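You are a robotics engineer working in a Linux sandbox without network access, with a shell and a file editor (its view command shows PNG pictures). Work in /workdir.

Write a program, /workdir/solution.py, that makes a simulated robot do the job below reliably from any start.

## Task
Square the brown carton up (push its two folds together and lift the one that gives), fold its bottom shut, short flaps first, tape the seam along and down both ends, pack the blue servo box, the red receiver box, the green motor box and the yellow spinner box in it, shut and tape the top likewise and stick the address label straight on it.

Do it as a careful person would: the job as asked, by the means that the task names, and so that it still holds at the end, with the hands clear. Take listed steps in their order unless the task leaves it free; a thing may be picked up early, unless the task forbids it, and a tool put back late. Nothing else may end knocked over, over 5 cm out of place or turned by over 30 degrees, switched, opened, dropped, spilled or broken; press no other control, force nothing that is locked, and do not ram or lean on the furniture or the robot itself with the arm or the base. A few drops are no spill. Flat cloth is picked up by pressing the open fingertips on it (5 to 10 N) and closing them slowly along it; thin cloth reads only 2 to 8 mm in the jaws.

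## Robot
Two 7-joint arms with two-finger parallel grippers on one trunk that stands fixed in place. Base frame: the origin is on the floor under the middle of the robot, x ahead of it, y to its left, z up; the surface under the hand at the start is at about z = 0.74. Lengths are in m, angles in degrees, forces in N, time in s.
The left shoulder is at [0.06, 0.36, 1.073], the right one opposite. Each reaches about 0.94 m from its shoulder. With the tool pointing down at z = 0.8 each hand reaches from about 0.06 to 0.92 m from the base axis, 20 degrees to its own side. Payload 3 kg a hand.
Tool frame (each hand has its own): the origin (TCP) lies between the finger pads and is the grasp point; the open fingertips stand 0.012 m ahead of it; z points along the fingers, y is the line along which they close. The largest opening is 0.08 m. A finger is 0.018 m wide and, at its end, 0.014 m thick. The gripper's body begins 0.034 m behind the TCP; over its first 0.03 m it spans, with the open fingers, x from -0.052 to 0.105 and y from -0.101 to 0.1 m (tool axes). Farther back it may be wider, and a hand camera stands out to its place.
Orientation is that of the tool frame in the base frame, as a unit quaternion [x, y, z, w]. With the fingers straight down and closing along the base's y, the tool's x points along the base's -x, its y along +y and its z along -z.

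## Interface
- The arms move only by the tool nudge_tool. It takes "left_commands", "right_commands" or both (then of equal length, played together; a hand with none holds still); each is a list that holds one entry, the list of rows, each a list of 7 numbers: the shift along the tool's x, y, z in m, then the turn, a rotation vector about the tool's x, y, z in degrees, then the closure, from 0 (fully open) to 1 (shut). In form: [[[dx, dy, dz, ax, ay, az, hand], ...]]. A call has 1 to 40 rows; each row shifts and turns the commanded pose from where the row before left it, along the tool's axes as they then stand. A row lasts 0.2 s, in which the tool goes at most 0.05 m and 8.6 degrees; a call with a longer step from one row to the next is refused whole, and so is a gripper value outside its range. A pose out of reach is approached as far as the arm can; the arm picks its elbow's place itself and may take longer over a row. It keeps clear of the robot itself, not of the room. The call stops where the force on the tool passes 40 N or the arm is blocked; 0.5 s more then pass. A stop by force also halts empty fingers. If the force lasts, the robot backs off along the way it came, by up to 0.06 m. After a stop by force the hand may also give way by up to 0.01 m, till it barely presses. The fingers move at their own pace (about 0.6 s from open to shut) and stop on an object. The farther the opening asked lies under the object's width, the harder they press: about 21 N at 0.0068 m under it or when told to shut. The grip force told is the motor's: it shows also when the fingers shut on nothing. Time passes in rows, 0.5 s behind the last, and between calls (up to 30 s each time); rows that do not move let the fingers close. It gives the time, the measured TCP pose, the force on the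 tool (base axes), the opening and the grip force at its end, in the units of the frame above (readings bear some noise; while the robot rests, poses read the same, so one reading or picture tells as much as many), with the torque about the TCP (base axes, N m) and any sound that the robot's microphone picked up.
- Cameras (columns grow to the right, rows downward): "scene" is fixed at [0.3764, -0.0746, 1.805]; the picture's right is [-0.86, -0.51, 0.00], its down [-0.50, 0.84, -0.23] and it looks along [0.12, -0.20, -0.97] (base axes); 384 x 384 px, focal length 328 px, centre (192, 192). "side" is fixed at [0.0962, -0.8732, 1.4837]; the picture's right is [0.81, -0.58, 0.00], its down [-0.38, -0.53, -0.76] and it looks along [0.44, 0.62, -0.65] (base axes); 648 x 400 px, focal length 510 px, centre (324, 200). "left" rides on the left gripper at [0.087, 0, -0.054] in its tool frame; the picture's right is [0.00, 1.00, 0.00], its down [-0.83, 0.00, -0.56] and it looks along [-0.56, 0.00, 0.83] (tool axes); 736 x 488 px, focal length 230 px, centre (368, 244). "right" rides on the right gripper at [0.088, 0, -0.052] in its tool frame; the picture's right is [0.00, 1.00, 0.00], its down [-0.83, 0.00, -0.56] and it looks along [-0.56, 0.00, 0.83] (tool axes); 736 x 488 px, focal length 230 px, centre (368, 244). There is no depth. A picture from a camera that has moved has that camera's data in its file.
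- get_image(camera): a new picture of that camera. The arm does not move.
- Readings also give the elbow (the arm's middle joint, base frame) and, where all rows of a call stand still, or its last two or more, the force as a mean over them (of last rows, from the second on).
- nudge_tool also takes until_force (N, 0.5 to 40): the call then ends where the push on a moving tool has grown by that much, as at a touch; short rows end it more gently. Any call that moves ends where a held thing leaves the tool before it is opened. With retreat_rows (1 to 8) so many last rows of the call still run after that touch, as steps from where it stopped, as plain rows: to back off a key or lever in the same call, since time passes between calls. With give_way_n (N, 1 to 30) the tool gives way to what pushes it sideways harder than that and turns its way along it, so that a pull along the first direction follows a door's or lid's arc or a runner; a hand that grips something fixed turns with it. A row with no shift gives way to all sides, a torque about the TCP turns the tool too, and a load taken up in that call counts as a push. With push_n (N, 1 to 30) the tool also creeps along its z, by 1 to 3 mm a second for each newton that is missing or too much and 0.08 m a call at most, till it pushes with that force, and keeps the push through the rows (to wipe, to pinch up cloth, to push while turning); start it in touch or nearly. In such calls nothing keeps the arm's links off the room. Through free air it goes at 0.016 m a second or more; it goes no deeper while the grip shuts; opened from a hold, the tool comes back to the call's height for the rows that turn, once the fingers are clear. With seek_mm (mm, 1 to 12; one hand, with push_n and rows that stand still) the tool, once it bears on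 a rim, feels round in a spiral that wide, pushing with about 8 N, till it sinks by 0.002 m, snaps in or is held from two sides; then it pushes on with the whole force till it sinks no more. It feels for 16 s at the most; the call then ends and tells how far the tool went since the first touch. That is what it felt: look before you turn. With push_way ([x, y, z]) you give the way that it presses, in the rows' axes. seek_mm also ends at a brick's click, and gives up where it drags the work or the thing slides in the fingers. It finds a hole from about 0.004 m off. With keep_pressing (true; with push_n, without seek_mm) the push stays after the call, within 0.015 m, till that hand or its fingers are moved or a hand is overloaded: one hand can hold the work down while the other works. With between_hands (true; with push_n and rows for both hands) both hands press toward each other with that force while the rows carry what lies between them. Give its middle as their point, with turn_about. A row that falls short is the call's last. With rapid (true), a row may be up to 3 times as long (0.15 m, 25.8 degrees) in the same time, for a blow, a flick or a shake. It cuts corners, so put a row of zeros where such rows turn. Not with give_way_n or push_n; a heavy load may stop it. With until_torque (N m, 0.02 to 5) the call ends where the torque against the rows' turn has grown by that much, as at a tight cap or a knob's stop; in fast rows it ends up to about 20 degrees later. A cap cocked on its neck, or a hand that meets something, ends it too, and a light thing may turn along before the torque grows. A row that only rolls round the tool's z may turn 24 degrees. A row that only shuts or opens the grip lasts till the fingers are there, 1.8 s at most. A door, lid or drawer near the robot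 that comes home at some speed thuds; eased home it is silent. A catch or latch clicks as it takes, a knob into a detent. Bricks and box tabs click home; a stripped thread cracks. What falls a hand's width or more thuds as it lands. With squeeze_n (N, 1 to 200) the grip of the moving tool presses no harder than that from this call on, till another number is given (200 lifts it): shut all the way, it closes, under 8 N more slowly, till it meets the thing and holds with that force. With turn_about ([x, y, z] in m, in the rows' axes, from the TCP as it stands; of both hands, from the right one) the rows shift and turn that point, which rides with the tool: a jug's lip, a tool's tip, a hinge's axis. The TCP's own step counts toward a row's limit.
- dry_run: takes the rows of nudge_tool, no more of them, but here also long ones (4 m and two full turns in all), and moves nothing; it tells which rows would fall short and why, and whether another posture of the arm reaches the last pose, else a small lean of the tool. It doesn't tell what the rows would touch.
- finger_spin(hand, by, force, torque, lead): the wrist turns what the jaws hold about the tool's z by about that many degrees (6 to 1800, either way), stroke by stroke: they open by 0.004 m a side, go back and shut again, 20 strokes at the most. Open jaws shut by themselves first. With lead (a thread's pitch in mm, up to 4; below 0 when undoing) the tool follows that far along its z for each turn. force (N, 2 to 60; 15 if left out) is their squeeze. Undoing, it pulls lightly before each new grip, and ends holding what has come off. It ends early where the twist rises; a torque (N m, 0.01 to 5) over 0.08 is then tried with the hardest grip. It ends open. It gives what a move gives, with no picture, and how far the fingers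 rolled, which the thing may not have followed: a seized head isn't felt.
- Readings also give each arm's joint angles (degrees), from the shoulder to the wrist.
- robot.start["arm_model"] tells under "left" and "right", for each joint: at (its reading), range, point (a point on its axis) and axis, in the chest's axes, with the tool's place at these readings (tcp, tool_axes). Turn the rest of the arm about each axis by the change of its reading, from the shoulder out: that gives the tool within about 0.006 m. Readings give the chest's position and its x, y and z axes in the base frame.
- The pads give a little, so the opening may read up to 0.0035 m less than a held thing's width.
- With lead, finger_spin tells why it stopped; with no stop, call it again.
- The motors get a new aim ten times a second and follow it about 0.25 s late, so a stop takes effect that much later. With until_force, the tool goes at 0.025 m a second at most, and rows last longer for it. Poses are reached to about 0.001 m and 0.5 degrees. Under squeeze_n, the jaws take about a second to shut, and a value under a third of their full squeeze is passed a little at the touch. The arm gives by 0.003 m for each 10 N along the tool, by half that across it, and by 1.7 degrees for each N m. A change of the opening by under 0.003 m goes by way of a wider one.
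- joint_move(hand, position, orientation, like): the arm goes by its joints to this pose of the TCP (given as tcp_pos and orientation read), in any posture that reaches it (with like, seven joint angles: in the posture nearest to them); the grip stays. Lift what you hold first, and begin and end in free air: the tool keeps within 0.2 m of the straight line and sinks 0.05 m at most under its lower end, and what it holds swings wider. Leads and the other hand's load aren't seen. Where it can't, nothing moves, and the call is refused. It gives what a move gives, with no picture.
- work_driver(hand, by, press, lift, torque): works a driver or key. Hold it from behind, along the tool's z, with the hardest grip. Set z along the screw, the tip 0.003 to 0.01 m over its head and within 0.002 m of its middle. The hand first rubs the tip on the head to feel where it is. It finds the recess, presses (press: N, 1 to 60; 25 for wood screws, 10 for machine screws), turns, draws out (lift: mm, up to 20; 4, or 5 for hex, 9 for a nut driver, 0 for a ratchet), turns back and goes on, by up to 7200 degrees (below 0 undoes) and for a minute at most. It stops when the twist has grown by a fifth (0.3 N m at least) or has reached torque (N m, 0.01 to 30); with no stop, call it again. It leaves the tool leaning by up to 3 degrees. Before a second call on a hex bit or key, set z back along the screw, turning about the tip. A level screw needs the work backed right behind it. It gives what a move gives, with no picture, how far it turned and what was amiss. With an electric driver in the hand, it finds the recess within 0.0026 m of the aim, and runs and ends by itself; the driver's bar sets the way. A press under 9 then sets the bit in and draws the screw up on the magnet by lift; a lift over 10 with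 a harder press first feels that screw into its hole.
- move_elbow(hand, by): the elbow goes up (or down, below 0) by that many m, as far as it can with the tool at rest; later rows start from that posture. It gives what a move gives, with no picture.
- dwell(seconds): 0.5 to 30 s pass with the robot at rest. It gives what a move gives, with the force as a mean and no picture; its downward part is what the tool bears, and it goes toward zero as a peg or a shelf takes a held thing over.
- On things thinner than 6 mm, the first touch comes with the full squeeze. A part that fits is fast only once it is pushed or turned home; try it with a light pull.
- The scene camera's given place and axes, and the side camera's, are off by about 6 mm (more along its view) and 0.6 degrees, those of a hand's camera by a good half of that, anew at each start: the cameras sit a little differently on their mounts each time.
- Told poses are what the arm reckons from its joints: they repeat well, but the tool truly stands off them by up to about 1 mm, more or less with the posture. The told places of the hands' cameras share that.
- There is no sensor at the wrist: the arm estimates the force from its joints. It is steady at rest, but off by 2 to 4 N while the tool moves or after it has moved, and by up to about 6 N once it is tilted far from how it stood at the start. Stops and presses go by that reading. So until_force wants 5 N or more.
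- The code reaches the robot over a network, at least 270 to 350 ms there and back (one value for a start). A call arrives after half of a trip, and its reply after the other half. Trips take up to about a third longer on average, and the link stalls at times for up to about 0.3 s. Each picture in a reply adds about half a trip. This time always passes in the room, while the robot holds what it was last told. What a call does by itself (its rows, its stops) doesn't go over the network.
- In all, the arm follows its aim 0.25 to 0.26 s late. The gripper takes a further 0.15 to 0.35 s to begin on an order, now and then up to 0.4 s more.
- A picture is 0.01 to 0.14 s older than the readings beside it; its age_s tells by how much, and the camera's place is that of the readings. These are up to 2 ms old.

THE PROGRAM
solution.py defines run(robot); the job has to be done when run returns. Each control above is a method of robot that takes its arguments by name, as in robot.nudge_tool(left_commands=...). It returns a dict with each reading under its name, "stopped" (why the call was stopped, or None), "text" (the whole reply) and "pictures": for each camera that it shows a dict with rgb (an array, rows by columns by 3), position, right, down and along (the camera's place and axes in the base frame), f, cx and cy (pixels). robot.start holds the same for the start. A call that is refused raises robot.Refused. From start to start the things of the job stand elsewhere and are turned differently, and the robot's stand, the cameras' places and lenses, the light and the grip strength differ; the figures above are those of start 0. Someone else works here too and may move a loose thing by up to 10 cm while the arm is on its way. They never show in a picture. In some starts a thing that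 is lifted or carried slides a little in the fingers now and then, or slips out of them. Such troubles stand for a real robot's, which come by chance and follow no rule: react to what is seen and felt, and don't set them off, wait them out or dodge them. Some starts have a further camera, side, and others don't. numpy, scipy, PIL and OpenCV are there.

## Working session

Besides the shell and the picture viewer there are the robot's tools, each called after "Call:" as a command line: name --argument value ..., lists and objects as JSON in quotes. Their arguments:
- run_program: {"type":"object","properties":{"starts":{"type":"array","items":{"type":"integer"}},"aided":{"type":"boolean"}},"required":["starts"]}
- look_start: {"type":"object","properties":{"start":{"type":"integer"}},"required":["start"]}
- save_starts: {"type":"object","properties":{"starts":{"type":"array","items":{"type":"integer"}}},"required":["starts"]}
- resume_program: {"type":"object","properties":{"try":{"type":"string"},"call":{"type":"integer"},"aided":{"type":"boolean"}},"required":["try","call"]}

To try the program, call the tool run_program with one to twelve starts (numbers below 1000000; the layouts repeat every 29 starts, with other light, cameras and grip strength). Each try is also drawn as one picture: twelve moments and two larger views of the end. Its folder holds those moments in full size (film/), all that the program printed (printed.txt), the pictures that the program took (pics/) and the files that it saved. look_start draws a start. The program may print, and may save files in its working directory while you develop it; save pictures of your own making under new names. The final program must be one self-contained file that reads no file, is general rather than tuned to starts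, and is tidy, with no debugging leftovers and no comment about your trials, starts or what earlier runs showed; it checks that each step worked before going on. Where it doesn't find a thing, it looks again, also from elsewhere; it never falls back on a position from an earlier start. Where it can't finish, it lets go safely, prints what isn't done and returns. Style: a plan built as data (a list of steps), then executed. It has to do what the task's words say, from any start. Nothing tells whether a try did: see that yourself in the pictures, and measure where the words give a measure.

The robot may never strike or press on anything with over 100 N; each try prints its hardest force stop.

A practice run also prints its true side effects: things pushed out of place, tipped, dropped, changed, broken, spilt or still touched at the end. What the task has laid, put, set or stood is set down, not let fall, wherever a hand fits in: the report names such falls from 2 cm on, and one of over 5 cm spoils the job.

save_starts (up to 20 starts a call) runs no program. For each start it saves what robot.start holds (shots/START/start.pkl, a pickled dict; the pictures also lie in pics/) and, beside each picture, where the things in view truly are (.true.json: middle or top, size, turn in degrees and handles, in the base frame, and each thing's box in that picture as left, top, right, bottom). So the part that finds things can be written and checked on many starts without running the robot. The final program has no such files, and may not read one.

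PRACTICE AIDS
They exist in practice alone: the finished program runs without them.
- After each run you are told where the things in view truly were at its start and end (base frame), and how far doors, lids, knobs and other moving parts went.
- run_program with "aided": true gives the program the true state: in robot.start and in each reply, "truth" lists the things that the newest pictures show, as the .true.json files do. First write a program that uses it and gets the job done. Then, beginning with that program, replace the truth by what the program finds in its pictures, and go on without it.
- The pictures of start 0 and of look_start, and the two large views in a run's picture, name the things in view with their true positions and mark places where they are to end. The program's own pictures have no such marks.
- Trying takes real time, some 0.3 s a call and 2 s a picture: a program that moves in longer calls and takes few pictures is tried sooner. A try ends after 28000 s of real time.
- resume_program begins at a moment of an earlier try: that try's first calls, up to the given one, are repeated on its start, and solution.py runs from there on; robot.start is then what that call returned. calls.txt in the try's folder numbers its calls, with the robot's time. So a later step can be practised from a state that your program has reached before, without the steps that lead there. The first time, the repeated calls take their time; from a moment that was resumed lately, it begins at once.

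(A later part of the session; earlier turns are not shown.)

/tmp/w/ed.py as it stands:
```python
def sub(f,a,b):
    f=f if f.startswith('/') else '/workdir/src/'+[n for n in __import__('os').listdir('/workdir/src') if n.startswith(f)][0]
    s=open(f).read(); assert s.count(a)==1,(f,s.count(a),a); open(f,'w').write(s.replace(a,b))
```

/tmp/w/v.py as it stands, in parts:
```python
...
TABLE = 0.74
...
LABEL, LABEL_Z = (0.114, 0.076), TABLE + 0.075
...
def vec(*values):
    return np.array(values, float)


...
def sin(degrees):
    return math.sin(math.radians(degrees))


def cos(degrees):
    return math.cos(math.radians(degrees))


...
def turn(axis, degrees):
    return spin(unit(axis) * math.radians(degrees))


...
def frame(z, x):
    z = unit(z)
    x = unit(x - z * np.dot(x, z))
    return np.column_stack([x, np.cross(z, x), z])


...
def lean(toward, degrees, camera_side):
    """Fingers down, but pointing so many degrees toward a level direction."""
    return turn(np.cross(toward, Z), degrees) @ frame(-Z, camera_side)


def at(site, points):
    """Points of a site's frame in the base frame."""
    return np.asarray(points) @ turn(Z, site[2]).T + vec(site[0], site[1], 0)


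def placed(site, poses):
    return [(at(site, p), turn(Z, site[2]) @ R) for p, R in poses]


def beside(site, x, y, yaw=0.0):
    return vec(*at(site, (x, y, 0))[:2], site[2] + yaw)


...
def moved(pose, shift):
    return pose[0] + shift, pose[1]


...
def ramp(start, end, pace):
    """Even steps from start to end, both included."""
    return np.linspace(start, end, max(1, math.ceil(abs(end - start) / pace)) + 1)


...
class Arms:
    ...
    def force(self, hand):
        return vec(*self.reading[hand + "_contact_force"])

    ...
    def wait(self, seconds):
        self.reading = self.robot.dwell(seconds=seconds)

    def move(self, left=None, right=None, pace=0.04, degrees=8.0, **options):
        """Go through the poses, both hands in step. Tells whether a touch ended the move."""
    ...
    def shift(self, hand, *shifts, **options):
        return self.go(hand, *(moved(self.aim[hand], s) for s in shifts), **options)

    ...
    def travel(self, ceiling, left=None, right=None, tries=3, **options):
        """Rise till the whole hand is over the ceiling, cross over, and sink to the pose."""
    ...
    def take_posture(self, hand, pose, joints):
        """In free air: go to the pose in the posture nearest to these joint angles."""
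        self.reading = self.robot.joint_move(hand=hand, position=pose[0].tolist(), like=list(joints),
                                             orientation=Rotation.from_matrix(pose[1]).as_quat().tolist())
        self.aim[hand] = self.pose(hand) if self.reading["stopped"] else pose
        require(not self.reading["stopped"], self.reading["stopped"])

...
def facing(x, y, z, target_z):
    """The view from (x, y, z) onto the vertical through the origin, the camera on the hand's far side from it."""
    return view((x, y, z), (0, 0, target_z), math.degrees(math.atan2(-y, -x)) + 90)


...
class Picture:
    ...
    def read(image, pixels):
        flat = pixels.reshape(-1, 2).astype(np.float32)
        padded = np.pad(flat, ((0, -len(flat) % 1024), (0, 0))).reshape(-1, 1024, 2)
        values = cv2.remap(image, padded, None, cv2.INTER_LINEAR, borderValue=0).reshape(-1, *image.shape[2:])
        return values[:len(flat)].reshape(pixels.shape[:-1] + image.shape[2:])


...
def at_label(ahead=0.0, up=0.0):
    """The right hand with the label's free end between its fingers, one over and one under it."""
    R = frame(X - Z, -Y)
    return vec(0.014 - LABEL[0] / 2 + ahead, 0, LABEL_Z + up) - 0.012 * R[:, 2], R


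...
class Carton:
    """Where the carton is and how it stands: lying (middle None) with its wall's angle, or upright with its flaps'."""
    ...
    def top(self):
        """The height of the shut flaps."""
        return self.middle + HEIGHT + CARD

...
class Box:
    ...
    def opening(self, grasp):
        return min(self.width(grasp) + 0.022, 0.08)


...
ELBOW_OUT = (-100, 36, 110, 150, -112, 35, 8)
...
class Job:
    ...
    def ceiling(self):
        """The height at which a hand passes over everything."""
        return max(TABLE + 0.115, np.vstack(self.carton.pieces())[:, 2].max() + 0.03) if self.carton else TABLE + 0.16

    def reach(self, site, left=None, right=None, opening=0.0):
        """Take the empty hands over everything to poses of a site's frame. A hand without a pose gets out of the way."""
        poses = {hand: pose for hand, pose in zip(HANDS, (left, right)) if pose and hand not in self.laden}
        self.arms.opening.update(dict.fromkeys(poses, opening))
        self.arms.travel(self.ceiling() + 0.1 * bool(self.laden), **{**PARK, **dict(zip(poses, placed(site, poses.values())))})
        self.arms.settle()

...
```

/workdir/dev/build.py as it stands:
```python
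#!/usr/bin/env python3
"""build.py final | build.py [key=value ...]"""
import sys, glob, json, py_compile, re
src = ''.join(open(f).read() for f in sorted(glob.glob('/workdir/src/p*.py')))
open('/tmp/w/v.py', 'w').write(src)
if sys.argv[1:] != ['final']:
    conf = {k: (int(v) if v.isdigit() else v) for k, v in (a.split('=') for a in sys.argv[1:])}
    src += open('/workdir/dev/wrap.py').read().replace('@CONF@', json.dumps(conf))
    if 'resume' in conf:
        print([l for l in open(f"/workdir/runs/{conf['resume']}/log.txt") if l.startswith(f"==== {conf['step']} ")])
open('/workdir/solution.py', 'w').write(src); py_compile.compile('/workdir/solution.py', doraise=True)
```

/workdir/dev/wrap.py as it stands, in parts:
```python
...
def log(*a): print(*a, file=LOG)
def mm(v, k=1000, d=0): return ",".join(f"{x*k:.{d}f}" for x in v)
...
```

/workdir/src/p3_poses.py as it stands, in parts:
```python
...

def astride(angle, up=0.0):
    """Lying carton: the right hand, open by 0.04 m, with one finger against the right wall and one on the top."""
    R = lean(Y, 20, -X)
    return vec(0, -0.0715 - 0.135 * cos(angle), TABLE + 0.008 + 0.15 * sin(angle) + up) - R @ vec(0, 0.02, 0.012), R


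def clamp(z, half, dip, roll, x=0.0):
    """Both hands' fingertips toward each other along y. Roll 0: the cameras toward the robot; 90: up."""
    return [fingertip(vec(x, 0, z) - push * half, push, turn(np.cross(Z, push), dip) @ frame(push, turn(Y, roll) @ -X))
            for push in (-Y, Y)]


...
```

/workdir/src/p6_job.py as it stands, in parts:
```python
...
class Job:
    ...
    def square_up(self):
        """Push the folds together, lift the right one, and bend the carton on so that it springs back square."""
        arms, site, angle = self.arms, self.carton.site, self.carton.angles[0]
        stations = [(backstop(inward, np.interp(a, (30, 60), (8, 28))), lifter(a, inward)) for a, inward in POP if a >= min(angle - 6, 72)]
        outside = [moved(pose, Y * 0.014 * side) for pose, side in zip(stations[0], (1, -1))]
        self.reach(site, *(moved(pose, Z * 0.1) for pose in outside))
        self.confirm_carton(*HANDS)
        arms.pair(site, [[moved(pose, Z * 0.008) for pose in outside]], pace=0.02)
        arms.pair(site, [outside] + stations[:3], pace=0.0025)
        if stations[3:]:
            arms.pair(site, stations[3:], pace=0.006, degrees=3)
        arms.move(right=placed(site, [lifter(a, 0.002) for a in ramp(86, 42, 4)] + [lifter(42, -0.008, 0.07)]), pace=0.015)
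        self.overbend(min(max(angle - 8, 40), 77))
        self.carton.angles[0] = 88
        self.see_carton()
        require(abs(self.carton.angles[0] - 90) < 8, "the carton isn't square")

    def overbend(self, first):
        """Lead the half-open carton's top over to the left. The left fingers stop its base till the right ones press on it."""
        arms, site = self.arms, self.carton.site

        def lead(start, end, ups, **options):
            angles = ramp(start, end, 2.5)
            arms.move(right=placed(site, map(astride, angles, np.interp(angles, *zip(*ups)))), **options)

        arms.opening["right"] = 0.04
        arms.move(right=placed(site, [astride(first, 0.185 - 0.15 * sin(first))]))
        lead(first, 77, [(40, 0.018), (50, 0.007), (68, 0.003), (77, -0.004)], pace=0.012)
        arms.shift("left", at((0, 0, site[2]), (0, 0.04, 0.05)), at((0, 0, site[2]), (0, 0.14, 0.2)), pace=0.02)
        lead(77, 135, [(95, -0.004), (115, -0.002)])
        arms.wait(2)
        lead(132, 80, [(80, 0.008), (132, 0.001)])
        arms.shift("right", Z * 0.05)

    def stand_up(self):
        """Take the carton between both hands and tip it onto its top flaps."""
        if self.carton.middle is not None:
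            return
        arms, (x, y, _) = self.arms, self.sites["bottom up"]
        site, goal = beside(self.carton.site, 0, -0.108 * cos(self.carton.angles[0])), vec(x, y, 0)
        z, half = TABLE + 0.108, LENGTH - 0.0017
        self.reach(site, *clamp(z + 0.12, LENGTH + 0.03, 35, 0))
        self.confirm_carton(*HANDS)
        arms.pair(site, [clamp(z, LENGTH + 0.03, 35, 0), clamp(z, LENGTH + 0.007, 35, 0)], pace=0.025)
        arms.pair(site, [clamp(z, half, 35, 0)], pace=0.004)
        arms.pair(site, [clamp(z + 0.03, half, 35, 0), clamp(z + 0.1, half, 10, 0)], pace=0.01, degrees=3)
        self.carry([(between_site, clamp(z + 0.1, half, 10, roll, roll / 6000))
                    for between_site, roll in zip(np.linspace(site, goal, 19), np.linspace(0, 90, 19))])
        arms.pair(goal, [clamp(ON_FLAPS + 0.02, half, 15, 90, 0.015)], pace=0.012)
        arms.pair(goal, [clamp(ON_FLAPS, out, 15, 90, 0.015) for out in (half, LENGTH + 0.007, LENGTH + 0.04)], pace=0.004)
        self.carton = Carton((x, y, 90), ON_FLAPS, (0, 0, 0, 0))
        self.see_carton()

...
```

```bash
cd /tmp/w; W=220 ./l 062:22 80 112 | sed -E 's/overbend:[0-9]+ t[0-9]+//; s/square_up:[0-9]+ t[0-9]+//; s/[BR]w=[0-9]+ //g' | paste - - | cut -c1-170
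```

```text
[80]  |R 417,-485,937 F-2,-1,-1 w40.0	[81]  |R 417,-486,867 F-1,-1,3 w40.3 ## C[452,-289,742 y-100 t0] Lw=42 
   plan 40 0.018 left -0,4,1	[82]  |R 419,-478,872 F-2,-5,5 w40.6 ## C[452,-288,742 y-100 t0] Lw=45 
   plan 45 0.012 left 0,5,1	[83]  |R 420,-471,878 F-3,-10,9 w41.0 ## C[453,-288,742 y-100 t0] Lw=48 
   plan 50 0.007 left 0,8,2	[84]  |R 422,-463,885 F-1,-11,11 w40.9 ## Lw=53 
   plan 55 0.006 left -0,9,2	[85]  |R 424,-453,892 F-4,-9,12 w40.7 ## Lw=57 
   plan 60 0.005 left 0,11,3	[86]  |R 425,-443,898 F-4,-10,15 w40.6 ## Lw=62 
   plan 65 0.004 left -0,12,2	[87]  |R 428,-432,903 F-4,-10,21 w40.6 ## Lw=66 
   plan 70 0.003 left 0,13,3	[88]  |R 429,-425,906 F-4,-8,22 w40.3 ## Lw=70 
   plan 73 0.002 left 0,14,3	[89]  |R 429,-426,906 F-7,-10,25 w40.3 ## Lw=69 
   plan 73 0 left 0,14,2	[90]  |R 428,-427,905 F-6,-11,28 w40.4 ## 
   plan 73 -0.002 left 0,14,2	[91]  |R 429,-422,907 F-6,-11,32 w40.3 ## Lw=71 
   plan 75 -0.002 left 0,14,2	[92]  |R 430,-418,908 F-7,-11,32 w40.2 ## Lw=72 
   plan 77 -0.002 left 0,15,3	[93]  |L 495,-37,957 F-1,1,0 w0.0 ## C[453,-287,742 y-100 t0] 
[94]  |R 433,-406,911 F-4,-9,32 w39.6 ## C[453,-286,742 y-100 t0] Lw=77 	   plan 82 -0.002
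[95]  |R 436,-389,912 F0,-1,-1 w41.8 STOP stopped in row 2 (right hand): the force on the tool passed its limit at 40 N (the readings are from after the stop) ## C[455,-2
   peak 34 	==== 99 let go after call 95 cpu 1
[96] dwell let_go:1887 t211 |L 496,-37,956 F-1,1,-0 w0.0 |R 437,-389,914 F-0,-0,0 w38.8 ## Lw=44 	[97] draw_off:1879 t212 |L 495,-37,956 F-1,1,-0 w12.0
[98] draw_off:1881 t214 |L 497,-26,993 F-1,-0,1 w12.0	[99] draw_off:1881 t216 |R 435,-397,952 F-1,-0,-1 w39.8
[100] draw_off:1882 t222 |L 350,350,1100 F-2,2,1 w12.0	[101] joint draw_off:1882 t227 |L 350,350,1100 F-0,1,-0 w12.0 |R 435,-397,952 F0,-0,1 w39.8
[102] draw_off:1882 t230 |R 449,-622,1100 F-2,-0,-1 w39.8 ## gun[554,-621,769 y0 t0] 	[103] joint draw_off:1882 t231 |L 350,350,1100 F-1,3,0 w12.0 |R 450,-620,1101 F-1,-0
   peak 3 	
```

```bash
cd /tmp/w; cat > e1.py <<'EOF'
from ed import sub
s=open('/workdir/src/p3_poses.py').read()
a=s.index('def astride('); b=s.index('def clamp(')
s=s[:a]+'''def astride(angle, up):
    """Lying carton: the open right hand with one finger against the right wall and the other one on the top."""
    R, depth = lean(Y, 20, -X), 0.08 * sin(20)
    corner = vec(0, -0.109, TABLE + 0.008) + 0.15 * vec(0, -cos(angle), sin(angle))
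    return corner + vec(0, depth * min(cos(angle) / sin(angle), 0.36), up - depth) - R @ vec(0, -0.04, 0.012), R


'''+s[b:]
open('/workdir/src/p3_poses.py','w').write(s)
s=open('/workdir/src/p6_job.py').read()
a=s.index('    def overbend('); b=s.index('    def stand_up(self):')
s=s[:a]+'''    def overbend(self, rest):
        """Lead the half-open carton's top over to the left. The left fingers stop its base till the right ones press on it."""
        arms, site, first = self.arms, self.carton.site, min(rest - 9, 70)

        def lead(angles, ups, **options):
            way = ramp(angles[0], angles[-1], 2.5)
            arms.move(right=placed(site, map(astride, way, np.interp(way, *zip(*sorted(zip(angles, ups)))))), **options)

        arms.opening["right"] = 0.08
        arms.move(right=placed(site, [astride(first, 0.2 - 0.15 * sin(first))]))
        lead((first, min(rest + 6, 72), 73, 78), (0.15 * (sin(min(rest + 6, 90)) - sin(first)), 0.003, 0.002, -0.003), pace=0.012)
        arms.shift("left", at((0, 0, site[2]), (0, 0.04, 0.05)), at((0, 0, site[2]), (0, 0.14, 0.2)), pace=0.02)
        lead((78, 100, 135), (-0.003, -0.003, -0.001))
        arms.wait(2)
        lead((132, 80), (0.001, 0.008))
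        arms.shift("right", Z * 0.06)

'''+s[b:]
s=s.replace('self.overbend(min(max(angle - 8, 40), 77))','self.overbend(max(angle, 46))')
open('/workdir/src/p6_job.py','w').write(s)
EOF
python3 e1.py; cat > x1.py <<'EOF'
def overbend(self, first):
    arms, site = self.arms, self.carton.site
    arms.opening["right"] = 0.08
    arms.move(right=placed(site, [astride(37, 0.2 - 0.15 * sin(37))]))
    for a, up in [(37, .028), (45, .015), (52, .003), (62, .003), (72, .003), (75, 0), (78, -.003)]:
        arms.move(right=placed(site, [astride(a, up)]), pace=0.012); log('   plan', a, up, 'left', mm(arms.force('left'), 1))
    arms.shift("left", at((0, 0, site[2]), (0, 0.04, 0.05)), at((0, 0, site[2]), (0, 0.14, 0.2)), pace=0.02); log('')
    for a, up in [(82, -.003), (90, -.003), (98, -.003), (106, -.002), (114, -.002), (122, -.002), (130, -.001), (135, -.001)]:
        arms.move(right=placed(site, [astride(a - 4, up), astride(a, up)]), pace=0.012); log('   plan', a, up)
    arms.wait(2); log('')
    for a, up in [(125, .002), (115, .003), (105, .005), (95, .006), (85, .008), (80, 0.008), (80, .06)]:
        arms.move(right=placed(site, [astride(a, up)]), pace=0.008); log('   plan', a, up)
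Job.overbend = overbend
def experiment(job): job.square_up()
EOF
/workdir/dev/exp.py 058_start22 3 x1.py
```

```text
['==== 3 square the carton up after call 71 cpu 22\n', '==== 3 square the carton up after call 115 cpu 25\n']
```

Call:
resume_program --try "058_start22" --call 71 --aided true

```text
start 22: the program ran to its end; ended at 255 s after 46 calls; force stops 0; side effects: none; picture: runs/063_start22/film.png
truly, at the start (base frame, m): brown carton middle [0.464, -0.247, 0.742], turned -83.0 degrees; blue servo box middle [0.544, -0.061, 0.754], turned 167.0 degrees; brown carton inside top [0.42, -0.252, 0.818], turned -83.0 degrees; red receiver box middle [0.429, 0.011, 0.752], turned 91.0 degrees; green motor box middle [0.685, 0.008, 0.76], turned -169.0 degrees; yellow spinner box middle [0.798, 0.001, 0.758], turned -84.0 degrees; address label middle [0.737, -0.141, 0.815], turned -86.0 degrees; grey sock middle [0.561, 0.13, 0.769], its own corners (two of the hem, then the upper outer ends) [[0.535, 0.095, 0.745], [0.59, 0.147, 0.749], [0.548, 0.166, 0.75], [0.593, 0.171, 0.75]], the middle of its top edge [0.559, 0.091, 0.775], 21% lying open; grey sock middle [0.705, 0.126, 0.771], its own corners (two of the hem, then the upper outer ends) [[0.659, 0.146, 0.743], [0.695, 0.106, 0.754], [0.713, 0.134, 0.741], [0.73, 0.181, 0.742]], the middle of its top edge [0.713, 0.139, 0.83], 22% lying open; brown carton back wall middle [0.482, -0.396, 0.751], turned to 178.0 degrees (shut 90.0, open 0.0); red terry cloth middle [0.627, 0.304, 0.76], its own corners [[0.617, 0.329, 0.743], [0.731, 0.328, 0.743], [0.74, 0.3, 0.743], [0.544, 0.37, 0.743]], 26% lying open; brown carton back top flap middle [0.57, -0.385, 0.751], turned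 to 0.0 degrees (shut 90.0, open 0.0); brown carton right wall middle [0.485, -0.426, 0.744], turned to 2.0 degrees (shut 90.0, open 0.0); yellow polishing cloth middle [0.383, 0.151, 0.763], its own corners [[0.462, 0.175, 0.743], [0.442, 0.101, 0.75], [0.401, 0.096, 0.741], [0.357, 0.234, 0.742]], 22% lying open; brown carton back bottom flap middle [0.394, -0.406, 0.751], turned to 0.0 degrees (shut 90.0, open 0.0); brown carton right bottom flap middle [0.401, -0.436, 0.744], turned to -0.0 degrees (shut 90.0, open 0.0)
truly, at the end (base frame, m): blue servo box middle [0.559, 0.006, 0.754], turned 167.0 degrees; brown carton inside top [0.439, -0.111, 0.818], turned -100.0 degrees; red receiver box middle [0.433, 0.019, 0.752], turned 81.0 degrees; green motor box middle [0.685, 0.008, 0.76], turned -169.0 degrees; yellow spinner box middle [0.78, 0.028, 0.758], turned -94.0 degrees; address label middle [0.737, -0.141, 0.815], turned -86.0 degrees; red tape gun middle [0.554, -0.621, 0.769], turned 0.0 degrees; yellow polishing cloth middle [0.383, 0.151, 0.763], its own corners [[0.462, 0.175, 0.743], [0.442, 0.101, 0.75], [0.401, 0.096, 0.741], [0.357, 0.234, 0.742]], 22% lying open; red terry cloth middle [0.627, 0.304, 0.76], its own corners [[0.617, 0.329, 0.743], [0.731, 0.328, 0.743], [0.74, 0.3, 0.743], [0.544, 0.37, 0.743]], 26% lying open
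truly, parts that move: brown carton back wall turns from 90 (shut) to 0 (open) degrees: 178 at the start, 74.5 to 178 on the way, 135.7 at the end; brown carton back top flap turns from 90 (shut) to 0 (open) degrees: 0 at the start, 0 to 0 on the way, 0 at the end; brown carton right wall turns from 90 (shut) to 0 (open) degrees: 2 at the start, 2 to 105.5 on the way, 44.3 at the end; brown carton back bottom flap turns from 90 (shut) to 0 (open) degrees: 0 at the start, 0 to 0 on the way, 0 at the end; brown carton right bottom flap turns from 90 (shut) to 0 (open) degrees: -0 at the start, -0 to -0 on the way, 0 at the end; brown carton left bottom flap turns from 90 (shut) to 0 (open) degrees: 0 at the start, 0 to 0 on the way, 0 at the end; brown carton right top flap turns from 90 (shut) to 0 (open) degrees: -0 at the start, -0 to -0 on the way, -0 at the end; brown carton front bottom flap turns from 90 (shut) to 0 (open) degrees: 0.1 at the start, 0.1 to 0.2 on the way, 0.2 at the end
While trying to experiment: the carton isn't square
Not done: experiment
```

```bash
cd /tmp/w; W=220 ./l 063:22 81 107 | sed -E 's/overbend:[0-9]+ t[0-9]+//; s/square_up:[0-9]+ t[0-9]+//; s/[BR]w=[0-9]+ //g' | paste - - | cut -c1-170
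```

```text
[81]  |R 419,-473,864 F-0,0,2 w79.4	   plan 37 0.028 left -0,2,1
[82]  |R 422,-459,867 F-1,-2,0 w79.6 ## C[452,-290,742 y-100 t0] Lw=48 	   plan 45 0.015 left -0,3,1
[83]  |R 424,-447,868 F-0,-4,2 w79.8 ## Lw=52 	   plan 52 0.003 left 0,4,1
[84]  |R 428,-424,881 F-0,-1,0 w79.6 ## C[451,-291,742 y-100 t0] Lw=63 	   plan 62 0.003 left -0,4,3
[85]  |R 432,-401,891 F-0,-2,-0 w79.7 ## C[451,-293,742 y-100 t0] Lw=74 	   plan 72 0.003 left 0,4,2
[86]  |R 433,-395,891 F-2,-0,2 w79.6 ## Lw=77 	   plan 75 0 left 0,4,2
[87]  |R 434,-390,892 F-2,-3,5 w80.0 ## Lw=79 	   plan 78 -0.003 left -0,4,2
[88]  |L 495,-37,956 F-1,1,1 w0.0 ## C[457,-257,742 y-100 t0] Lw=65 	
[89]  |R 435,-381,891 F-1,-1,-0 w79.6 ## C[459,-245,742 y-100 t0] Lw=64 	   plan 82 -0.003
[90]  |R 438,-364,893 F-1,-1,-1 w79.6 ## C[462,-226,742 y-100 t0] Lw=63 	   plan 90 -0.003
[91]  |R 441,-347,891 F-1,-0,0 w79.6 ## C[465,-207,742 y-100 t0] Lw=62 	   plan 98 -0.003
[92]  |R 444,-331,888 F0,-3,1 w79.6 ## C[469,-189,742 y-100 t0] Lw=61 	   plan 106 -0.002
[93]  |R 446,-316,881 F-1,-1,1 w79.6 ## C[471,-175,742 y-100 t0] Lw=60 	   plan 114 -0.002
[94]  |R 448,-303,871 F-2,-1,1 w79.6 ## C[474,-159,742 y-100 t0] Lw=57 	   plan 122 -0.002
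[95]  |R 450,-292,860 F-0,-1,-1 w79.6 ## C[480,-134,742 y-100 t0] Lw=50 	   plan 130 -0.001
[96]  |R 452,-286,851 F-1,-0,1 w79.6 ## C[482,-119,742 y-100 t0] Lw=45 	   plan 135 -0.001
[97] dwell  |L 496,-37,957 F-0,1,1 w0.0 |R 452,-286,851 F-1,1,-1 w79.6	
[98]  |R 450,-298,871 F-0,0,-0 w79.4 ## Lw=44 	   plan 125 0.002
[99]  |R 447,-314,885 F-0,-0,-2 w79.4	   plan 115 0.003
[100]  |R 444,-333,896 F-1,0,-0 w79.4	   plan 105 0.005
[101]  |R 439,-353,902 F0,0,-0 w79.4	   plan 95 0.006
[102]  |R 436,-374,904 F-1,1,0 w79.4	   plan 85 0.008
[103]  |R 434,-385,902 F-0,0,-1 w79.4	   plan 80 0.008
[104]  |R 434,-385,954 F-0,0,-2 w79.4	   plan 80 0.06
[105] see_carton:1386 t232 |L 407,-181,1029 F-2,2,-1 w80.0 |R 495,-403,1031 F0,0,0 w79.4	
```

```bash
cd /tmp/w; cat > e1.py <<'EOF'
s=open('/workdir/src/p6_job.py').read()
a=s.index('    def overbend('); b=s.index('    def stand_up(self):')
s=s[:a]+'''    def overbend(self, rest):
        """Lead the half-open carton's top over to the left. The left hand stops its base till the right one presses on it."""
        arms, site, first = self.arms, self.carton.site, min(rest - 9, 70)
        clear, upright = 0.15 * sin(min(rest + 6, 90)), beside(site, 0, -0.024)
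        rising = [astride(a, max(0.003, clear - 0.15 * sin(a))) for a in ramp(first, 77, 4)]
        arms.opening["right"] = 0.08
        arms.move(right=placed(site, [astride(first, 0.2 - 0.15 * sin(first))]))
        arms.move(right=placed(site, rising) + placed(upright, [astride(96, up) for up in (0.003, -0.001, -0.006)]), pace=0.012)
        arms.shift("left", at((0, 0, site[2]), (0, 0.04, 0.05)), at((0, 0, site[2]), (0, 0.14, 0.2)), pace=0.02)
        arms.move(right=placed(upright, [astride(a, np.interp(a, (100, 120), (-0.006, -0.003))) for a in ramp(96, 135, 2)]))
        arms.wait(2)
        back = [astride(a, np.interp(a, (80, 132), (0.008, 0))) for a in ramp(132, 80, 3)]
        arms.move(right=placed(upright, back + [moved(back[-1], Z * 0.06)]))
        self.carton = Carton(upright, None, [88])

'''+s[b:]
s=s.replace('''        self.overbend(max(angle, 46))
        self.carton.angles[0] = 88
''','''        self.overbend(max(angle, 46))
''')
open('/workdir/src/p6_job.py','w').write(s)
EOF
python3 e1.py; /workdir/dev/build.py attempts=1 resume=058_start22 step=3 last=4
```

```text
['==== 3 square the carton up after call 71 cpu 22\n', '==== 3 square the carton up after call 115 cpu 25\n']
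```

Call:
resume_program --try "058_start22" --call 71 --aided true

```text
start 22: the program ran to its end; ended at 252 s after 29 calls; force stops 0; side effects: none; picture: runs/064_start22/film.png
truly, at the start (base frame, m): brown carton middle [0.464, -0.247, 0.742], turned -83.0 degrees; blue servo box middle [0.544, -0.061, 0.754], turned 167.0 degrees; brown carton inside top [0.42, -0.252, 0.818], turned -83.0 degrees; red receiver box middle [0.429, 0.011, 0.752], turned 91.0 degrees; green motor box middle [0.685, 0.008, 0.76], turned -169.0 degrees; yellow spinner box middle [0.798, 0.001, 0.758], turned -84.0 degrees; address label middle [0.737, -0.141, 0.815], turned -86.0 degrees; grey sock middle [0.561, 0.13, 0.769], its own corners (two of the hem, then the upper outer ends) [[0.535, 0.095, 0.745], [0.59, 0.147, 0.749], [0.548, 0.166, 0.75], [0.593, 0.171, 0.75]], the middle of its top edge [0.559, 0.091, 0.775], 21% lying open; grey sock middle [0.705, 0.126, 0.771], its own corners (two of the hem, then the upper outer ends) [[0.659, 0.146, 0.743], [0.695, 0.106, 0.754], [0.713, 0.134, 0.741], [0.73, 0.181, 0.742]], the middle of its top edge [0.713, 0.139, 0.83], 22% lying open; brown carton back wall middle [0.482, -0.396, 0.751], turned to 178.0 degrees (shut 90.0, open 0.0); red terry cloth middle [0.627, 0.304, 0.76], its own corners [[0.617, 0.329, 0.743], [0.731, 0.328, 0.743], [0.74, 0.3, 0.743], [0.544, 0.37, 0.743]], 26% lying open; brown carton back top flap middle [0.57, -0.385, 0.751], turned to 0.0 degrees (shut 90.0, open 0.0); brown carton right wall middle [0.485, -0.426, 0.744], turned to 2.0 degrees (shut 90.0, open 0.0); yellow polishing cloth middle [0.383, 0.151, 0.763], its own corners [[0.462, 0.175, 0.743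], [0.442, 0.101, 0.75], [0.401, 0.096, 0.741], [0.357, 0.234, 0.742]], 22% lying open; brown carton back bottom flap middle [0.394, -0.406, 0.751], turned to 0.0 degrees (shut 90.0, open 0.0); brown carton right bottom flap middle [0.401, -0.436, 0.744], turned to -0.0 degrees (shut 90.0, open 0.0)
truly, at the end (base frame, m): brown carton middle [0.456, -0.299, 0.866], turned -90.0 degrees; blue servo box middle [0.544, -0.061, 0.754], turned 167.0 degrees; brown carton inside top [0.533, -0.299, 0.911], turned -90.0 degrees; red receiver box middle [0.429, 0.011, 0.752], turned 91.0 degrees; green motor box middle [0.685, 0.008, 0.76], turned -169.0 degrees; yellow spinner box middle [0.78, 0.028, 0.758], turned -94.0 degrees; address label middle [0.737, -0.141, 0.815], turned -86.0 degrees; brown carton left bottom flap middle [0.534, -0.193, 0.951], turned to 0.0 degrees (shut 90.0, open 0.0); brown carton right bottom flap middle [0.532, -0.406, 0.951], turned to 0.0 degrees (shut 90.0, open 0.0); brown carton back bottom flap middle [0.61, -0.3, 0.955], turned to 0.0 degrees (shut 90.0, open 0.0); brown carton front bottom flap middle [0.456, -0.299, 0.955], turned to 0.1 degrees (shut 90.0, open 0.0); brown carton left wall middle [0.534, -0.193, 0.866], turned to 89.8 degrees (shut 90.0, open 0.0); brown carton right wall middle [0.533, -0.406, 0.866], turned to 89.8 degrees (shut 90.0, open 0.0); brown carton back wall middle [0.61, -0.3, 0.866], turned to 90.2 degrees (shut 90.0, open 0.0); brown carton left top flap middle [0.534, -0.193, 0.782], turned to 0.0 degrees (shut 90.0, open 0.0); brown carton right top flap middle [0.532, -0.406, 0.782], turned to -0.0 degrees (shut 90.0, open 0.0)
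truly, parts that move: brown carton back wall turns from 90 (shut) to 0 (open) degrees: 178 at the start, 45 to 178 on the way, 90.2 at the end; brown carton back top flap turns from 90 (shut) to 0 (open) degrees: 0 at the start, 0 to 0 on the way, 0 at the end; brown carton right wall turns from 90 (shut) to 0 (open) degrees: 2 at the start, 2 to 135 on the way, 89.8 at the end; brown carton back bottom flap turns from 90 (shut) to 0 (open) degrees: 0 at the start, 0 to 0 on the way, 0 at the end; brown carton right bottom flap turns from 90 (shut) to 0 (open) degrees: -0 at the start, -0 to -0 on the way, 0 at the end; brown carton left bottom flap turns from 90 (shut) to 0 (open) degrees: 0 at the start, 0 to 0 on the way, 0 at the end; brown carton right top flap turns from 90 (shut) to 0 (open) degrees: -0 at the start, -0 to -0 on the way, -0 at the end; brown carton front bottom flap turns from 90 (shut) to 0 (open) degrees: 0.1 at the start, 0.1 to 0.1 on the way, 0.1 at the end
The carton is packed, taped and labelled.
```

```bash
cd /tmp/w; W=220 ./l 064:22 79 107 | sed -E 's/overbend:[0-9]+ t[0-9]+//; s/square_up:[0-9]+ t[0-9]+//; s/[BR]w=[0-9]+ //g' | cut -c1-150
```

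```text
[79]  |R 411,-518,925 F-1,1,0 w0.0 ## C[452,-290,742 y-100 t0] Fb=0 Ft=0 Lw=44 
[80]  |R 419,-473,946 F-2,-1,-1 w79.4
[81]  |R 436,-376,894 F-2,-4,14 w80.0 ## C[449,-307,742 y-100 t0] Lw=92 
[82]  |L 496,-37,957 F0,3,-0 w0.0
[83]  |R 447,-311,851 F-2,-2,7 w79.6 ## C[446,-316,742 y-100 t0] Lw=135 
[84] dwell  |L 496,-37,956 F-0,3,1 w0.0 |R 447,-311,851 F-2,-2,7 w79.6
[85]  |R 430,-409,961 F1,0,-0 w79.4 ## C[448,-309,742 y-100 t0] Lw=86 
[86] see_carton:1386 t217 |L 403,-205,1029 F-1,2,-0 w80.0 |R 490,-427,1031 F-1,0,1 w79.4
   SEE 449,-310 y-9.8 a86 sk0 q0.64 err 1.0,-0.6 y0.2 true 86
   peak 24 
==== 4 stand it bottom up after call 88 cpu 1
[89] stand_up:1577 t224 |L 474,-166,975 F0,2,2 w0.0 |R 421,-470,974 F-0,0,0 w0.0
   FIT card 445,-310 -9.4 q0.68 d -4,-0 0.4
[92] stand_up:1579 t227 |L 470,-188,854 F1,2,1 w0.0 |R 425,-447,854 F-1,-1,-0 w0.0
[93] stand_up:1580 t229 |L 470,-194,855 F0,10,1 w0.0 |R 426,-441,854 F-2,-6,0 w0.0 ## C[449,-308,742 y-101 t0] 
[94] stand_up:1581 t232 |L 469,-198,949 F1,8,-1 w0.0 |R 427,-439,950 F-1,-5,-0 w0.0 ## C[449,-310,844 y-100 t1] Lw=85 
[95] stand_up:1582 t237 |L 561,-178,949 F1,9,1 w0.0 |R 560,-422,950 F-2,-7,-1 w0.0 ## C[457,-299,940 y-90 t86] Lw=89 
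[96] stand_up:1584 t239 |L 561,-177,888 F-0,11,1 w0.0 |R 560,-423,889 F-2,-7,-0 w0.0 ## C[457,-299,876 y-90 t85] Lw=90 
[97] stand_up:1585 t243 |L 560,-140,869 F2,3,1 w0.0 |R 560,-459,868 F-0,3,0 w0.0 ## C[456,-299,866 y-90 t90] gun[554,-621,769 y0 t0] 
[98] see_carton:1386 t251 |L 500,-188,1127 F-1,2,0 w79.9 |R 590,-411,1127 F-1,-0,-1 w80.0
   SEE 534,-299 y89.8 a1,2,2,-1 sk-2 q0.65 err 0.5,1.0 y-0.2 true 0,0,0,0
   peak 11 
```

```bash
cd /tmp/w; cat > e1.py <<'EOF'
from ed import sub
sub('p6','''# Where the hands wait, and the arms' joint angles there; those with which the right arm handles the label.''','''# Where the hands wait, and the arms' joint angles there.''')
sub('p6','''ELBOW_OUT = (-100, 36, 110, 150, -112, 35, 8)\n''','')
sub('p6','''        hover = placed(feeder.site, [at_label(-0.03, 0.09)])[0]
        arms.take_posture("right", (vec(0.55, -0.4, 1.1), hover[1]), ELBOW_OUT)
        arms.opening["right"] = 0.032
        arms.travel(self.ceiling(), right=hover)
''','''        self.reach(feeder.site, right=at_label(-0.03, 0.09), opening=0.032)
''')
sub('p6','from its far end on; the left','from its free end on; the left')
sub('p6','vec(-0.028, 0, 0.008)','vec(0.028, 0, 0.008)')
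sub('p6','vec(-0.035, 0, 0.06)','vec(0.035, 0, 0.06)')
sub('p6','from its far end to its near one','from its near end to its far one')
sub('p6','LABEL_END[0] - LABEL[0] / 2','LABEL_END[0] + LABEL[0] / 2')
sub('p3','facing(0.16, 0.24,','facing(-0.16, 0.24,')
sub('p3','LABEL_END = vec(0.056,','LABEL_END = vec(-0.056,')
sub('p3','''with the label's far end on the carton''','''with the label's free end on the carton''')
sub('p3','''LABEL_END + 0.1136 * vec(-cos(angle), 0, sin(angle)), frame(vec(cos(pitch), 0, -sin(pitch)), -Y)''','''LABEL_END + 0.1136 * vec(cos(angle), 0, sin(angle)), frame(vec(-cos(pitch), 0, -sin(pitch)), Y)''')
sub('p3','vec(-along, 0.015, up), -Z, turn(Z, -100)','vec(along, 0.015, up), -Z, turn(Z, -70)')
sub('p6','arms.wait(2)\n        back = [astride','arms.wait(3)\n        back = [astride')
EOF
python3 e1.py; /workdir/dev/build.py attempts=1 resume=058_start25 step=19
```

```text
['==== 19 take the label after call 379 cpu 26\n', '==== 19 take the label after call 412 cpu 27\n', '==== 19 take the label after call 454 cpu 29\n', '==== 19 take the label after call 485 cpu 30\n', '==== 19 take the label after call 527 cpu 32\n']
```

Call:
resume_program --try "058_start25" --call 379 --aided true

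```text
start 25: the program ran to its end; ended at 1024 s after 35 calls; force stops 0; side effects: none; picture: runs/065_start25/film.png
truly, at the start (base frame, m): brown carton middle [0.734, -0.263, 0.742], turned -77.0 degrees; blue servo box middle [0.561, -0.169, 0.754], turned -17.0 degrees; brown carton inside top [0.691, -0.274, 0.818], turned -77.0 degrees; red receiver box middle [0.734, -0.078, 0.752], turned 61.0 degrees; green motor box middle [0.646, -0.105, 0.76], turned 180.0 degrees; yellow spinner box middle [0.823, 0.005, 0.758], turned 123.0 degrees; address label middle [0.877, -0.129, 0.815], turned -72.0 degrees; brown carton back bottom flap middle [0.682, -0.43, 0.751], turned to 0.0 degrees (shut 90.0, open 0.0); yellow polishing cloth middle [0.483, 0.151, 0.763], its own corners [[0.562, 0.175, 0.743], [0.542, 0.101, 0.75], [0.501, 0.096, 0.741], [0.457, 0.234, 0.742]], 22% lying open; brown carton front bottom flap middle [0.648, -0.284, 0.742], turned to 0.0 degrees (shut 90.0, open 0.0); brown carton left bottom flap middle [0.645, -0.253, 0.748], turned to 0.0 degrees (shut 90.0, open 0.0); brown carton back wall middle [0.769, -0.409, 0.751], turned to 178.0 degrees (shut 90.0, open 0.0); brown carton left wall middle [0.727, -0.234, 0.748], turned to 2.0 degrees (shut 90.0, open 0.0); grey sock middle [0.661, 0.13, 0.769], its own corners (two of the hem, then the upper outer ends) [[0.635, 0.095, 0.745], [0.69, 0.147, 0.749], [0.648, 0.166, 0.75], [0.693, 0.171, 0.75]], the middle of its top edge [0.659, 0.091, 0.775], 21% lying open; brown carton back top flap middle [0.855, -0.389, 0.751], turned to 0.0 degrees (shut 90.0, open 0.0); red tape gun middle [0.704, -0.701, 0.769], turned -2.0 degrees
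truly, at the end (base frame, m): brown carton middle [0.558, -0.229, 0.793], turned 0.0 degrees; blue servo box middle [0.554, -0.276, 0.758], turned -179.0 degrees; brown carton inside top [0.558, -0.306, 0.748], turned 0.0 degrees; red receiver box middle [0.554, -0.343, 0.755], turned 0.0 degrees; green motor box middle [0.555, -0.339, 0.787], turned -180.0 degrees; yellow spinner box middle [0.554, -0.278, 0.79], turned -179.0 degrees; address label middle [0.557, -0.271, 0.845], turned 90.0 degrees; brown carton back top flap middle [0.552, -0.344, 0.843], turned to 90.0 degrees (shut 90.0, open 0.0); brown carton back wall middle [0.553, -0.383, 0.792], turned to 87.7 degrees (shut 90.0, open 0.0); brown carton left top flap middle [0.487, -0.308, 0.839], turned to 89.9 degrees (shut 90.0, open 0.0); yellow polishing cloth middle [0.483, 0.151, 0.763], its own corners [[0.562, 0.175, 0.743], [0.542, 0.101, 0.75], [0.501, 0.096, 0.741], [0.457, 0.234, 0.742]], 22% lying open; brown carton left wall middle [0.448, -0.307, 0.792], turned to 92.3 degrees (shut 90.0, open 0.0); red tape gun middle [0.708, -0.703, 0.769], turned -1.0 degrees; brown carton right top flap middle [0.624, -0.304, 0.839], turned to 89.9 degrees (shut 90.0, open 0.0)
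truly, parts that move: brown carton back bottom flap turns from 90 (shut) to 0 (open) degrees: 0 at the start, 0 to 90.3 on the way, 89.9 at the end; brown carton front bottom flap turns from 90 (shut) to 0 (open) degrees: 0 at the start, -0.1 to 90.3 on the way, 90 at the end; brown carton left bottom flap turns from 90 (shut) to 0 (open) degrees: 0 at the start, 0 to 151.4 on the way, 89.7 at the end; brown carton back wall turns from 90 (shut) to 0 (open) degrees: 178 at the start, 45 to 178 on the way, 87.7 at the end; brown carton left wall turns from 90 (shut) to 0 (open) degrees: 2 at the start, 2 to 135 on the way, 92.3 at the end; brown carton back top flap turns from 90 (shut) to 0 (open) degrees: 0 at the start, -120.2 to 90.3 on the way, 90 at the end; brown carton left top flap turns from 90 (shut) to 0 (open) degrees: 0 at the start, -77.3 to 148.7 on the way, 89.9 at the end; brown carton front top flap turns from 90 (shut) to 0 (open) degrees: 0 at the start, -122.9 to 90.3 on the way, 90.2 at the end
The carton is packed, taped and labelled.
```

```bash
cd /tmp/w; Q=1 T=1 W=230 ./l 065:25 379 430 | sed -E 's/(blu|gre|red|yel)\[[^]]*\] //g'
```

```text
[380] take_label:1814 t922 |L 350,351,1100 F2,-1,0 w80.0 q13,-51,-9,157,-7,74,9 ## add[877,-129,815 y-72 t0] C[555,-228,792 y0 t90] Bb=90 Bt=90 Bw=88 Fb=90 Ft=90 Lb=90 Lt=90 Rt=90 Rw=92 gre[552,-338,787 
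[381] joint take_label:1814 t923 |L 350,350,1100 F2,1,1 w80.0 q1,-50,1,157,1,73,1 |R 673,-324,937 F1,-1,-1 w79.9 q-26,38,35,89,-15,81,-159
[382] take_label:1814 t930 |R 450,-621,1100 F1,1,2 w79.9 q-50,-15,15,130,4,65,-37 ## Lw=92 gun[708,-703,769 y-1 t0] 
[383] joint take_label:1814 t932 |L 350,350,1100 F1,1,0 w80.0 q1,-50,1,157,1,73,1 |R 450,-620,1100 F1,1,1 w79.9 q-36,-15,2,130,1,64,-34
[384] take_label:1815 t938 |L 350,350,1100 F1,0,0 w80.0 q1,-50,1,157,1,73,1 |R 799,-155,913 F1,1,3 w32.4 q12,40,4,104,-1,-9,-93 ## lab[901,-121,777 y-72 t0] 
   FIT paper 877,-128 17.9 q0.99 d 1,2 0.2
[386] take_label:1818 t940 |R 803,-151,830 F1,1,4 w32.4 q13,52,3,98,-2,-15,-92
[387] take_label:1819 t942 |R 827,-143,826 F2,1,3 w32.4 q13,56,3,91,-2,-11,-92
[388] take_label:1820 t943 |R 829,-142,839 F2,-0,20 w0.6 q13,55,3,91,-2,-13,-92 ## add[880,-128,827 y-72 t0] lab[902,-121,777 y-72 t0] 
[389] take_label:1821 t945 |R 823,-145,843 F-0,1,3 w0.2 q13,53,3,93,-2,-11,-92 ## add[874,-131,829 y-72 t0] lab[901,-121,777 y-72 t0] 
[390] take_label:1822 t948 |R 817,-147,923 F0,1,4 w0.2 q12,42,4,99,-3,-6,-90 ## add[852,-138,878 y-72 t55] 
   FIT paper 877,-128 17.9 q0.00 d -0,-0 0.0
   peak 20 
==== 20 stick the label on after call 391 cpu 2
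[392] stick_label:1831 t954 |R 704,-202,1035 F2,1,2 w0.2 q22,21,-11,97,12,61,-13 ## add[705,-197,977 y-161 t95] 
[393] stick_label:1831 t960 |R 567,-271,1034 F3,-2,-1 w0.2 q28,32,-27,83,15,119,89 ## add[528,-270,991 y90 t51] 
[394] get_i confirm_carton:1396 ## add[528,-270,990 y90 t51] 
   FIT card 551,-305 0.5 q0.74 d -1,0 0.6
[395] stick_label:1833 t962 |R 567,-271,974 F3,-1,-1 w0.2 q28,36,-26,87,15,112,88 ## add[528,-270,930 y90 t52] 
[396] stick_label:1834 t967 |L 446,-146,1074 F1,2,0 w80.0 q26,9,27,112,-5,46,-1 ## add[528,-270,931 y90 t51] 
   SLIDE paper -2.9,2.1 0.1 q0.61
[398] stick_label:1842 t969 |R 566,-271,974 F3,-2,-1 w0.2 q28,36,-26,87,15,112,88
[399] stick_label:1843 t975 |R 606,-271,871 F4,-3,-2 w0.2 q16,49,-13,76,13,106,91 ## add[553,-270,857 y90 t0] C[557,-228,792 y0 t90] yel[554,-277,789 y-
[400] stick_label:1845 t979 |L 509,-148,909 F2,1,1 w0.0 q6,38,43,123,1,-12,-38 ## add[552,-270,858 y90 t0] 
[401] stick_label:1846 t981 |L 509,-248,889 F2,1,0 w0.0 q28,46,29,105,6,-8,-34
[402] stick_label:1847 t983 |L 509,-247,860 F0,2,7 w0.0 q28,49,29,104,4,-11,-35 ## add[553,-270,858 y90 t1] 
[403] stick_label:1848 t985 |R 605,-271,871 F3,-2,-2 w12.2 q16,49,-13,77,13,106,91 ## add[554,-270,855 y90 t0] 
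[404] stick_label:1849 t989 |R 634,-271,878 F1,-1,-2 w12.2 q17,46,-14,79,12,97,91 ## add[557,-270,846 y90 t0] C[558,-228,792 y0 t90] 
[405] stick_label:1850 t991 |R 640,-271,931 F2,-1,-2 w12.2 q17,43,-14,76,12,103,92
[406] stick_label:1851 t993 |L 508,-248,885 F3,1,1 w0.0 q28,46,29,105,5,-8,-34 ## C[557,-228,793 y1 t90] 
[407] stick_label:1852 t998 |R 448,-620,1100 F0,1,-0 w12.2 q-1,-18,-30,131,-10,65,-26
[408] joint stick_label:1852 t1000 |L 508,-248,885 F2,0,0 w0.0 q28,46,29,105,5,-8,-34 |R 450,-620,1100 F-0,0,1 w12.2 q-33,-15,-0,131,-0,64,-34
   peak 7 
==== 21 press it on after call 408 cpu 3
[409] press_label:1857 t1004 |L 543,-247,890 F2,0,1 w0.0 q26,48,30,100,3,-4,-35 |R 450,-620,1100 F0,1,1 w12.2 q-33,-15,-1,131,-0,64,-34
[410] press_label:1858 t1012 |L 593,-247,884 F2,1,-0 w0.0 q24,54,31,90,1,1,-37 ## add[557,-271,845 y90 t0] C[558,-229,793 y0 t90] 
[411] see_carton:1385 t1018 |L 507,-194,985 F2,0,1 w79.8 q40,28,13,96,-3,45,-16 |R 596,-416,984 F-1,1,2 w79.8 q-15,7,7,122,11,57,-127
   SEE 554,-306 y-0.3 a88,85,89,96 sk-3 q0.60 err -1.2,-0.3 y-0.3 true 90,90,90,90
   FIT paper 558,-272 -0.1 q1.00 d 2,-0 0.2
   peak 3 
==== 22 clear the hands after call 413 cpu 3
[414] clear_hands:1867 t1024 |L 350,351,1100 F2,0,-0 w79.8 q9,-50,-6,157,-5,73,6 |R 450,-621,1099 F1,0,0 w79.8 q-30,-15,-3,130,-1,64,-33
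   peak 2 
```

View /workdir/runs/065_start25/film.png

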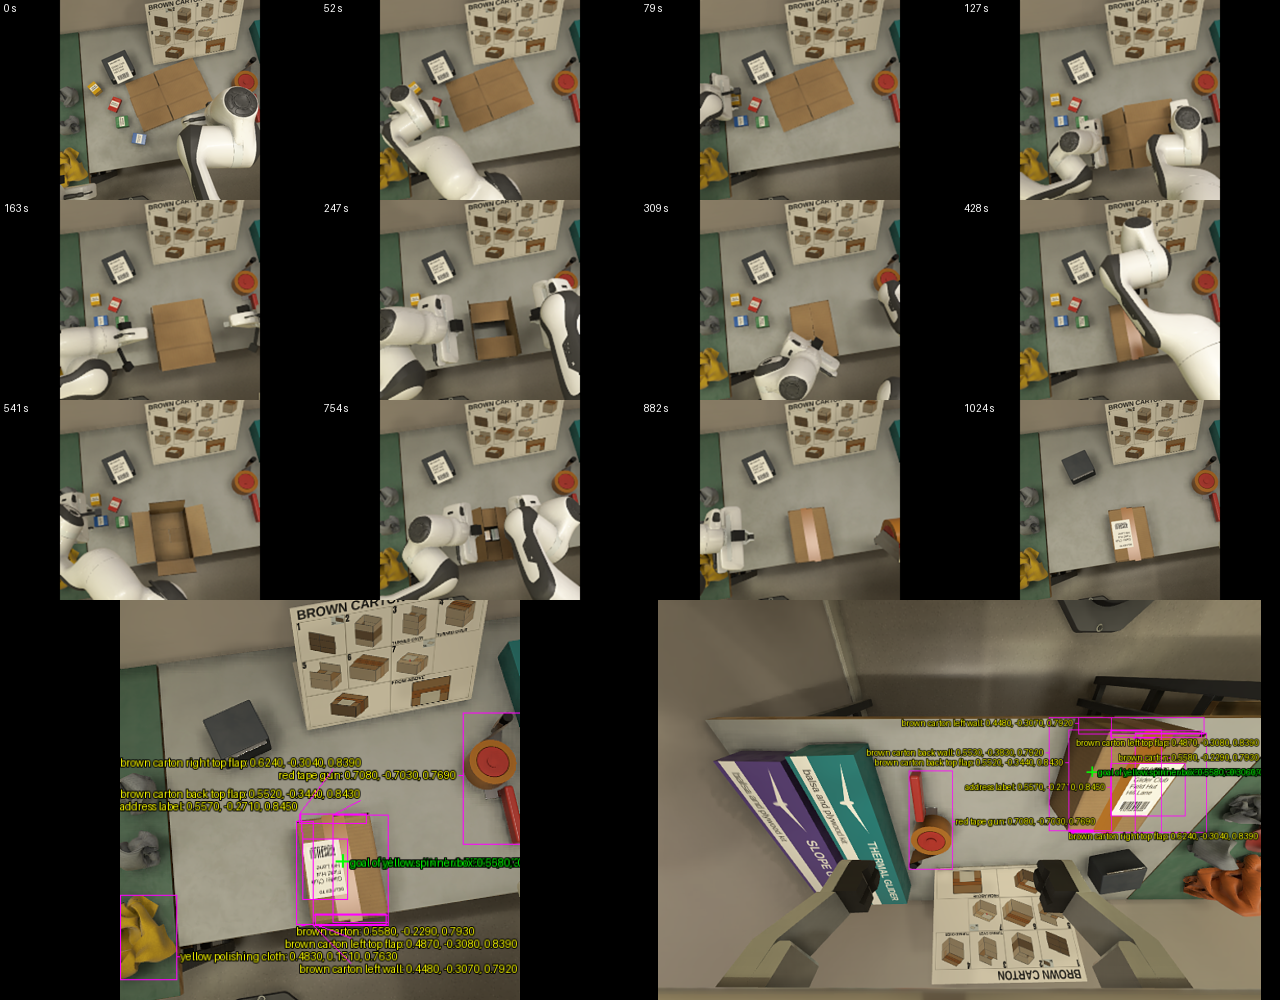

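```bash
cd /tmp/w; grep -h -A0 "nudge take_label" /workdir/runs/05[678]_start*/log.txt | grep -E "w0\.[0-9]" | grep -v '|L' | sed -E 's/ q-?[0-9]+(,-?[0-9]+){6}//g; s/(blu|gre|red|yel|lab)\[[^]]*\] //g' | cut -c1-130 | head -24
```

```text
[483] nudge take_label:1729 t1212 |R 695,-132,844 F12,2,-6 w0.2 ## add[747,-133,829 y-92 t1] 
[484] nudge take_label:1730 t1216 |R 689,-132,923 F3,1,-2 w0.2 ## add[724,-132,878 y-92 t55] 
[411] nudge take_label:1729 t1020 |R 817,-133,843 F2,1,-0 w0.4 ## add[868,-132,829 y-92 t2] 
[412] nudge take_label:1730 t1023 |R 811,-133,924 F2,-0,0 w0.4 ## add[845,-131,879 y-92 t55] 
[512] nudge take_label:1729 t1209 |R 712,-166,844 F1,0,0 w0.2 ## add[765,-168,829 y-92 t1] 
[513] nudge take_label:1730 t1212 |R 705,-167,923 F1,1,-2 w0.2 ## add[741,-168,877 y-92 t55] 
[661] nudge take_label:1729 t1532 |R 709,-195,844 F2,-2,-5 w0.3 ## add[762,-193,829 y-85 t2] 
[662] nudge take_label:1730 t1535 |R 703,-196,924 F3,-1,-4 w0.3 ## add[738,-195,879 y-85 t55] 
[425] nudge take_label:1822 t1048 |R 694,-177,843 F2,4,-4 w0.3 ## add[744,-167,830 y-78 t4] 
[426] nudge take_label:1823 t1052 |R 688,-179,923 F-1,4,-2 w0.3 ## add[721,-173,879 y-78 t55] 
[389] nudge take_label:1821 t947 |R 830,-142,836 F1,2,2 w0.0 STOP stopped in row 1 (right hand): the arm was blocked (forearm on s
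```

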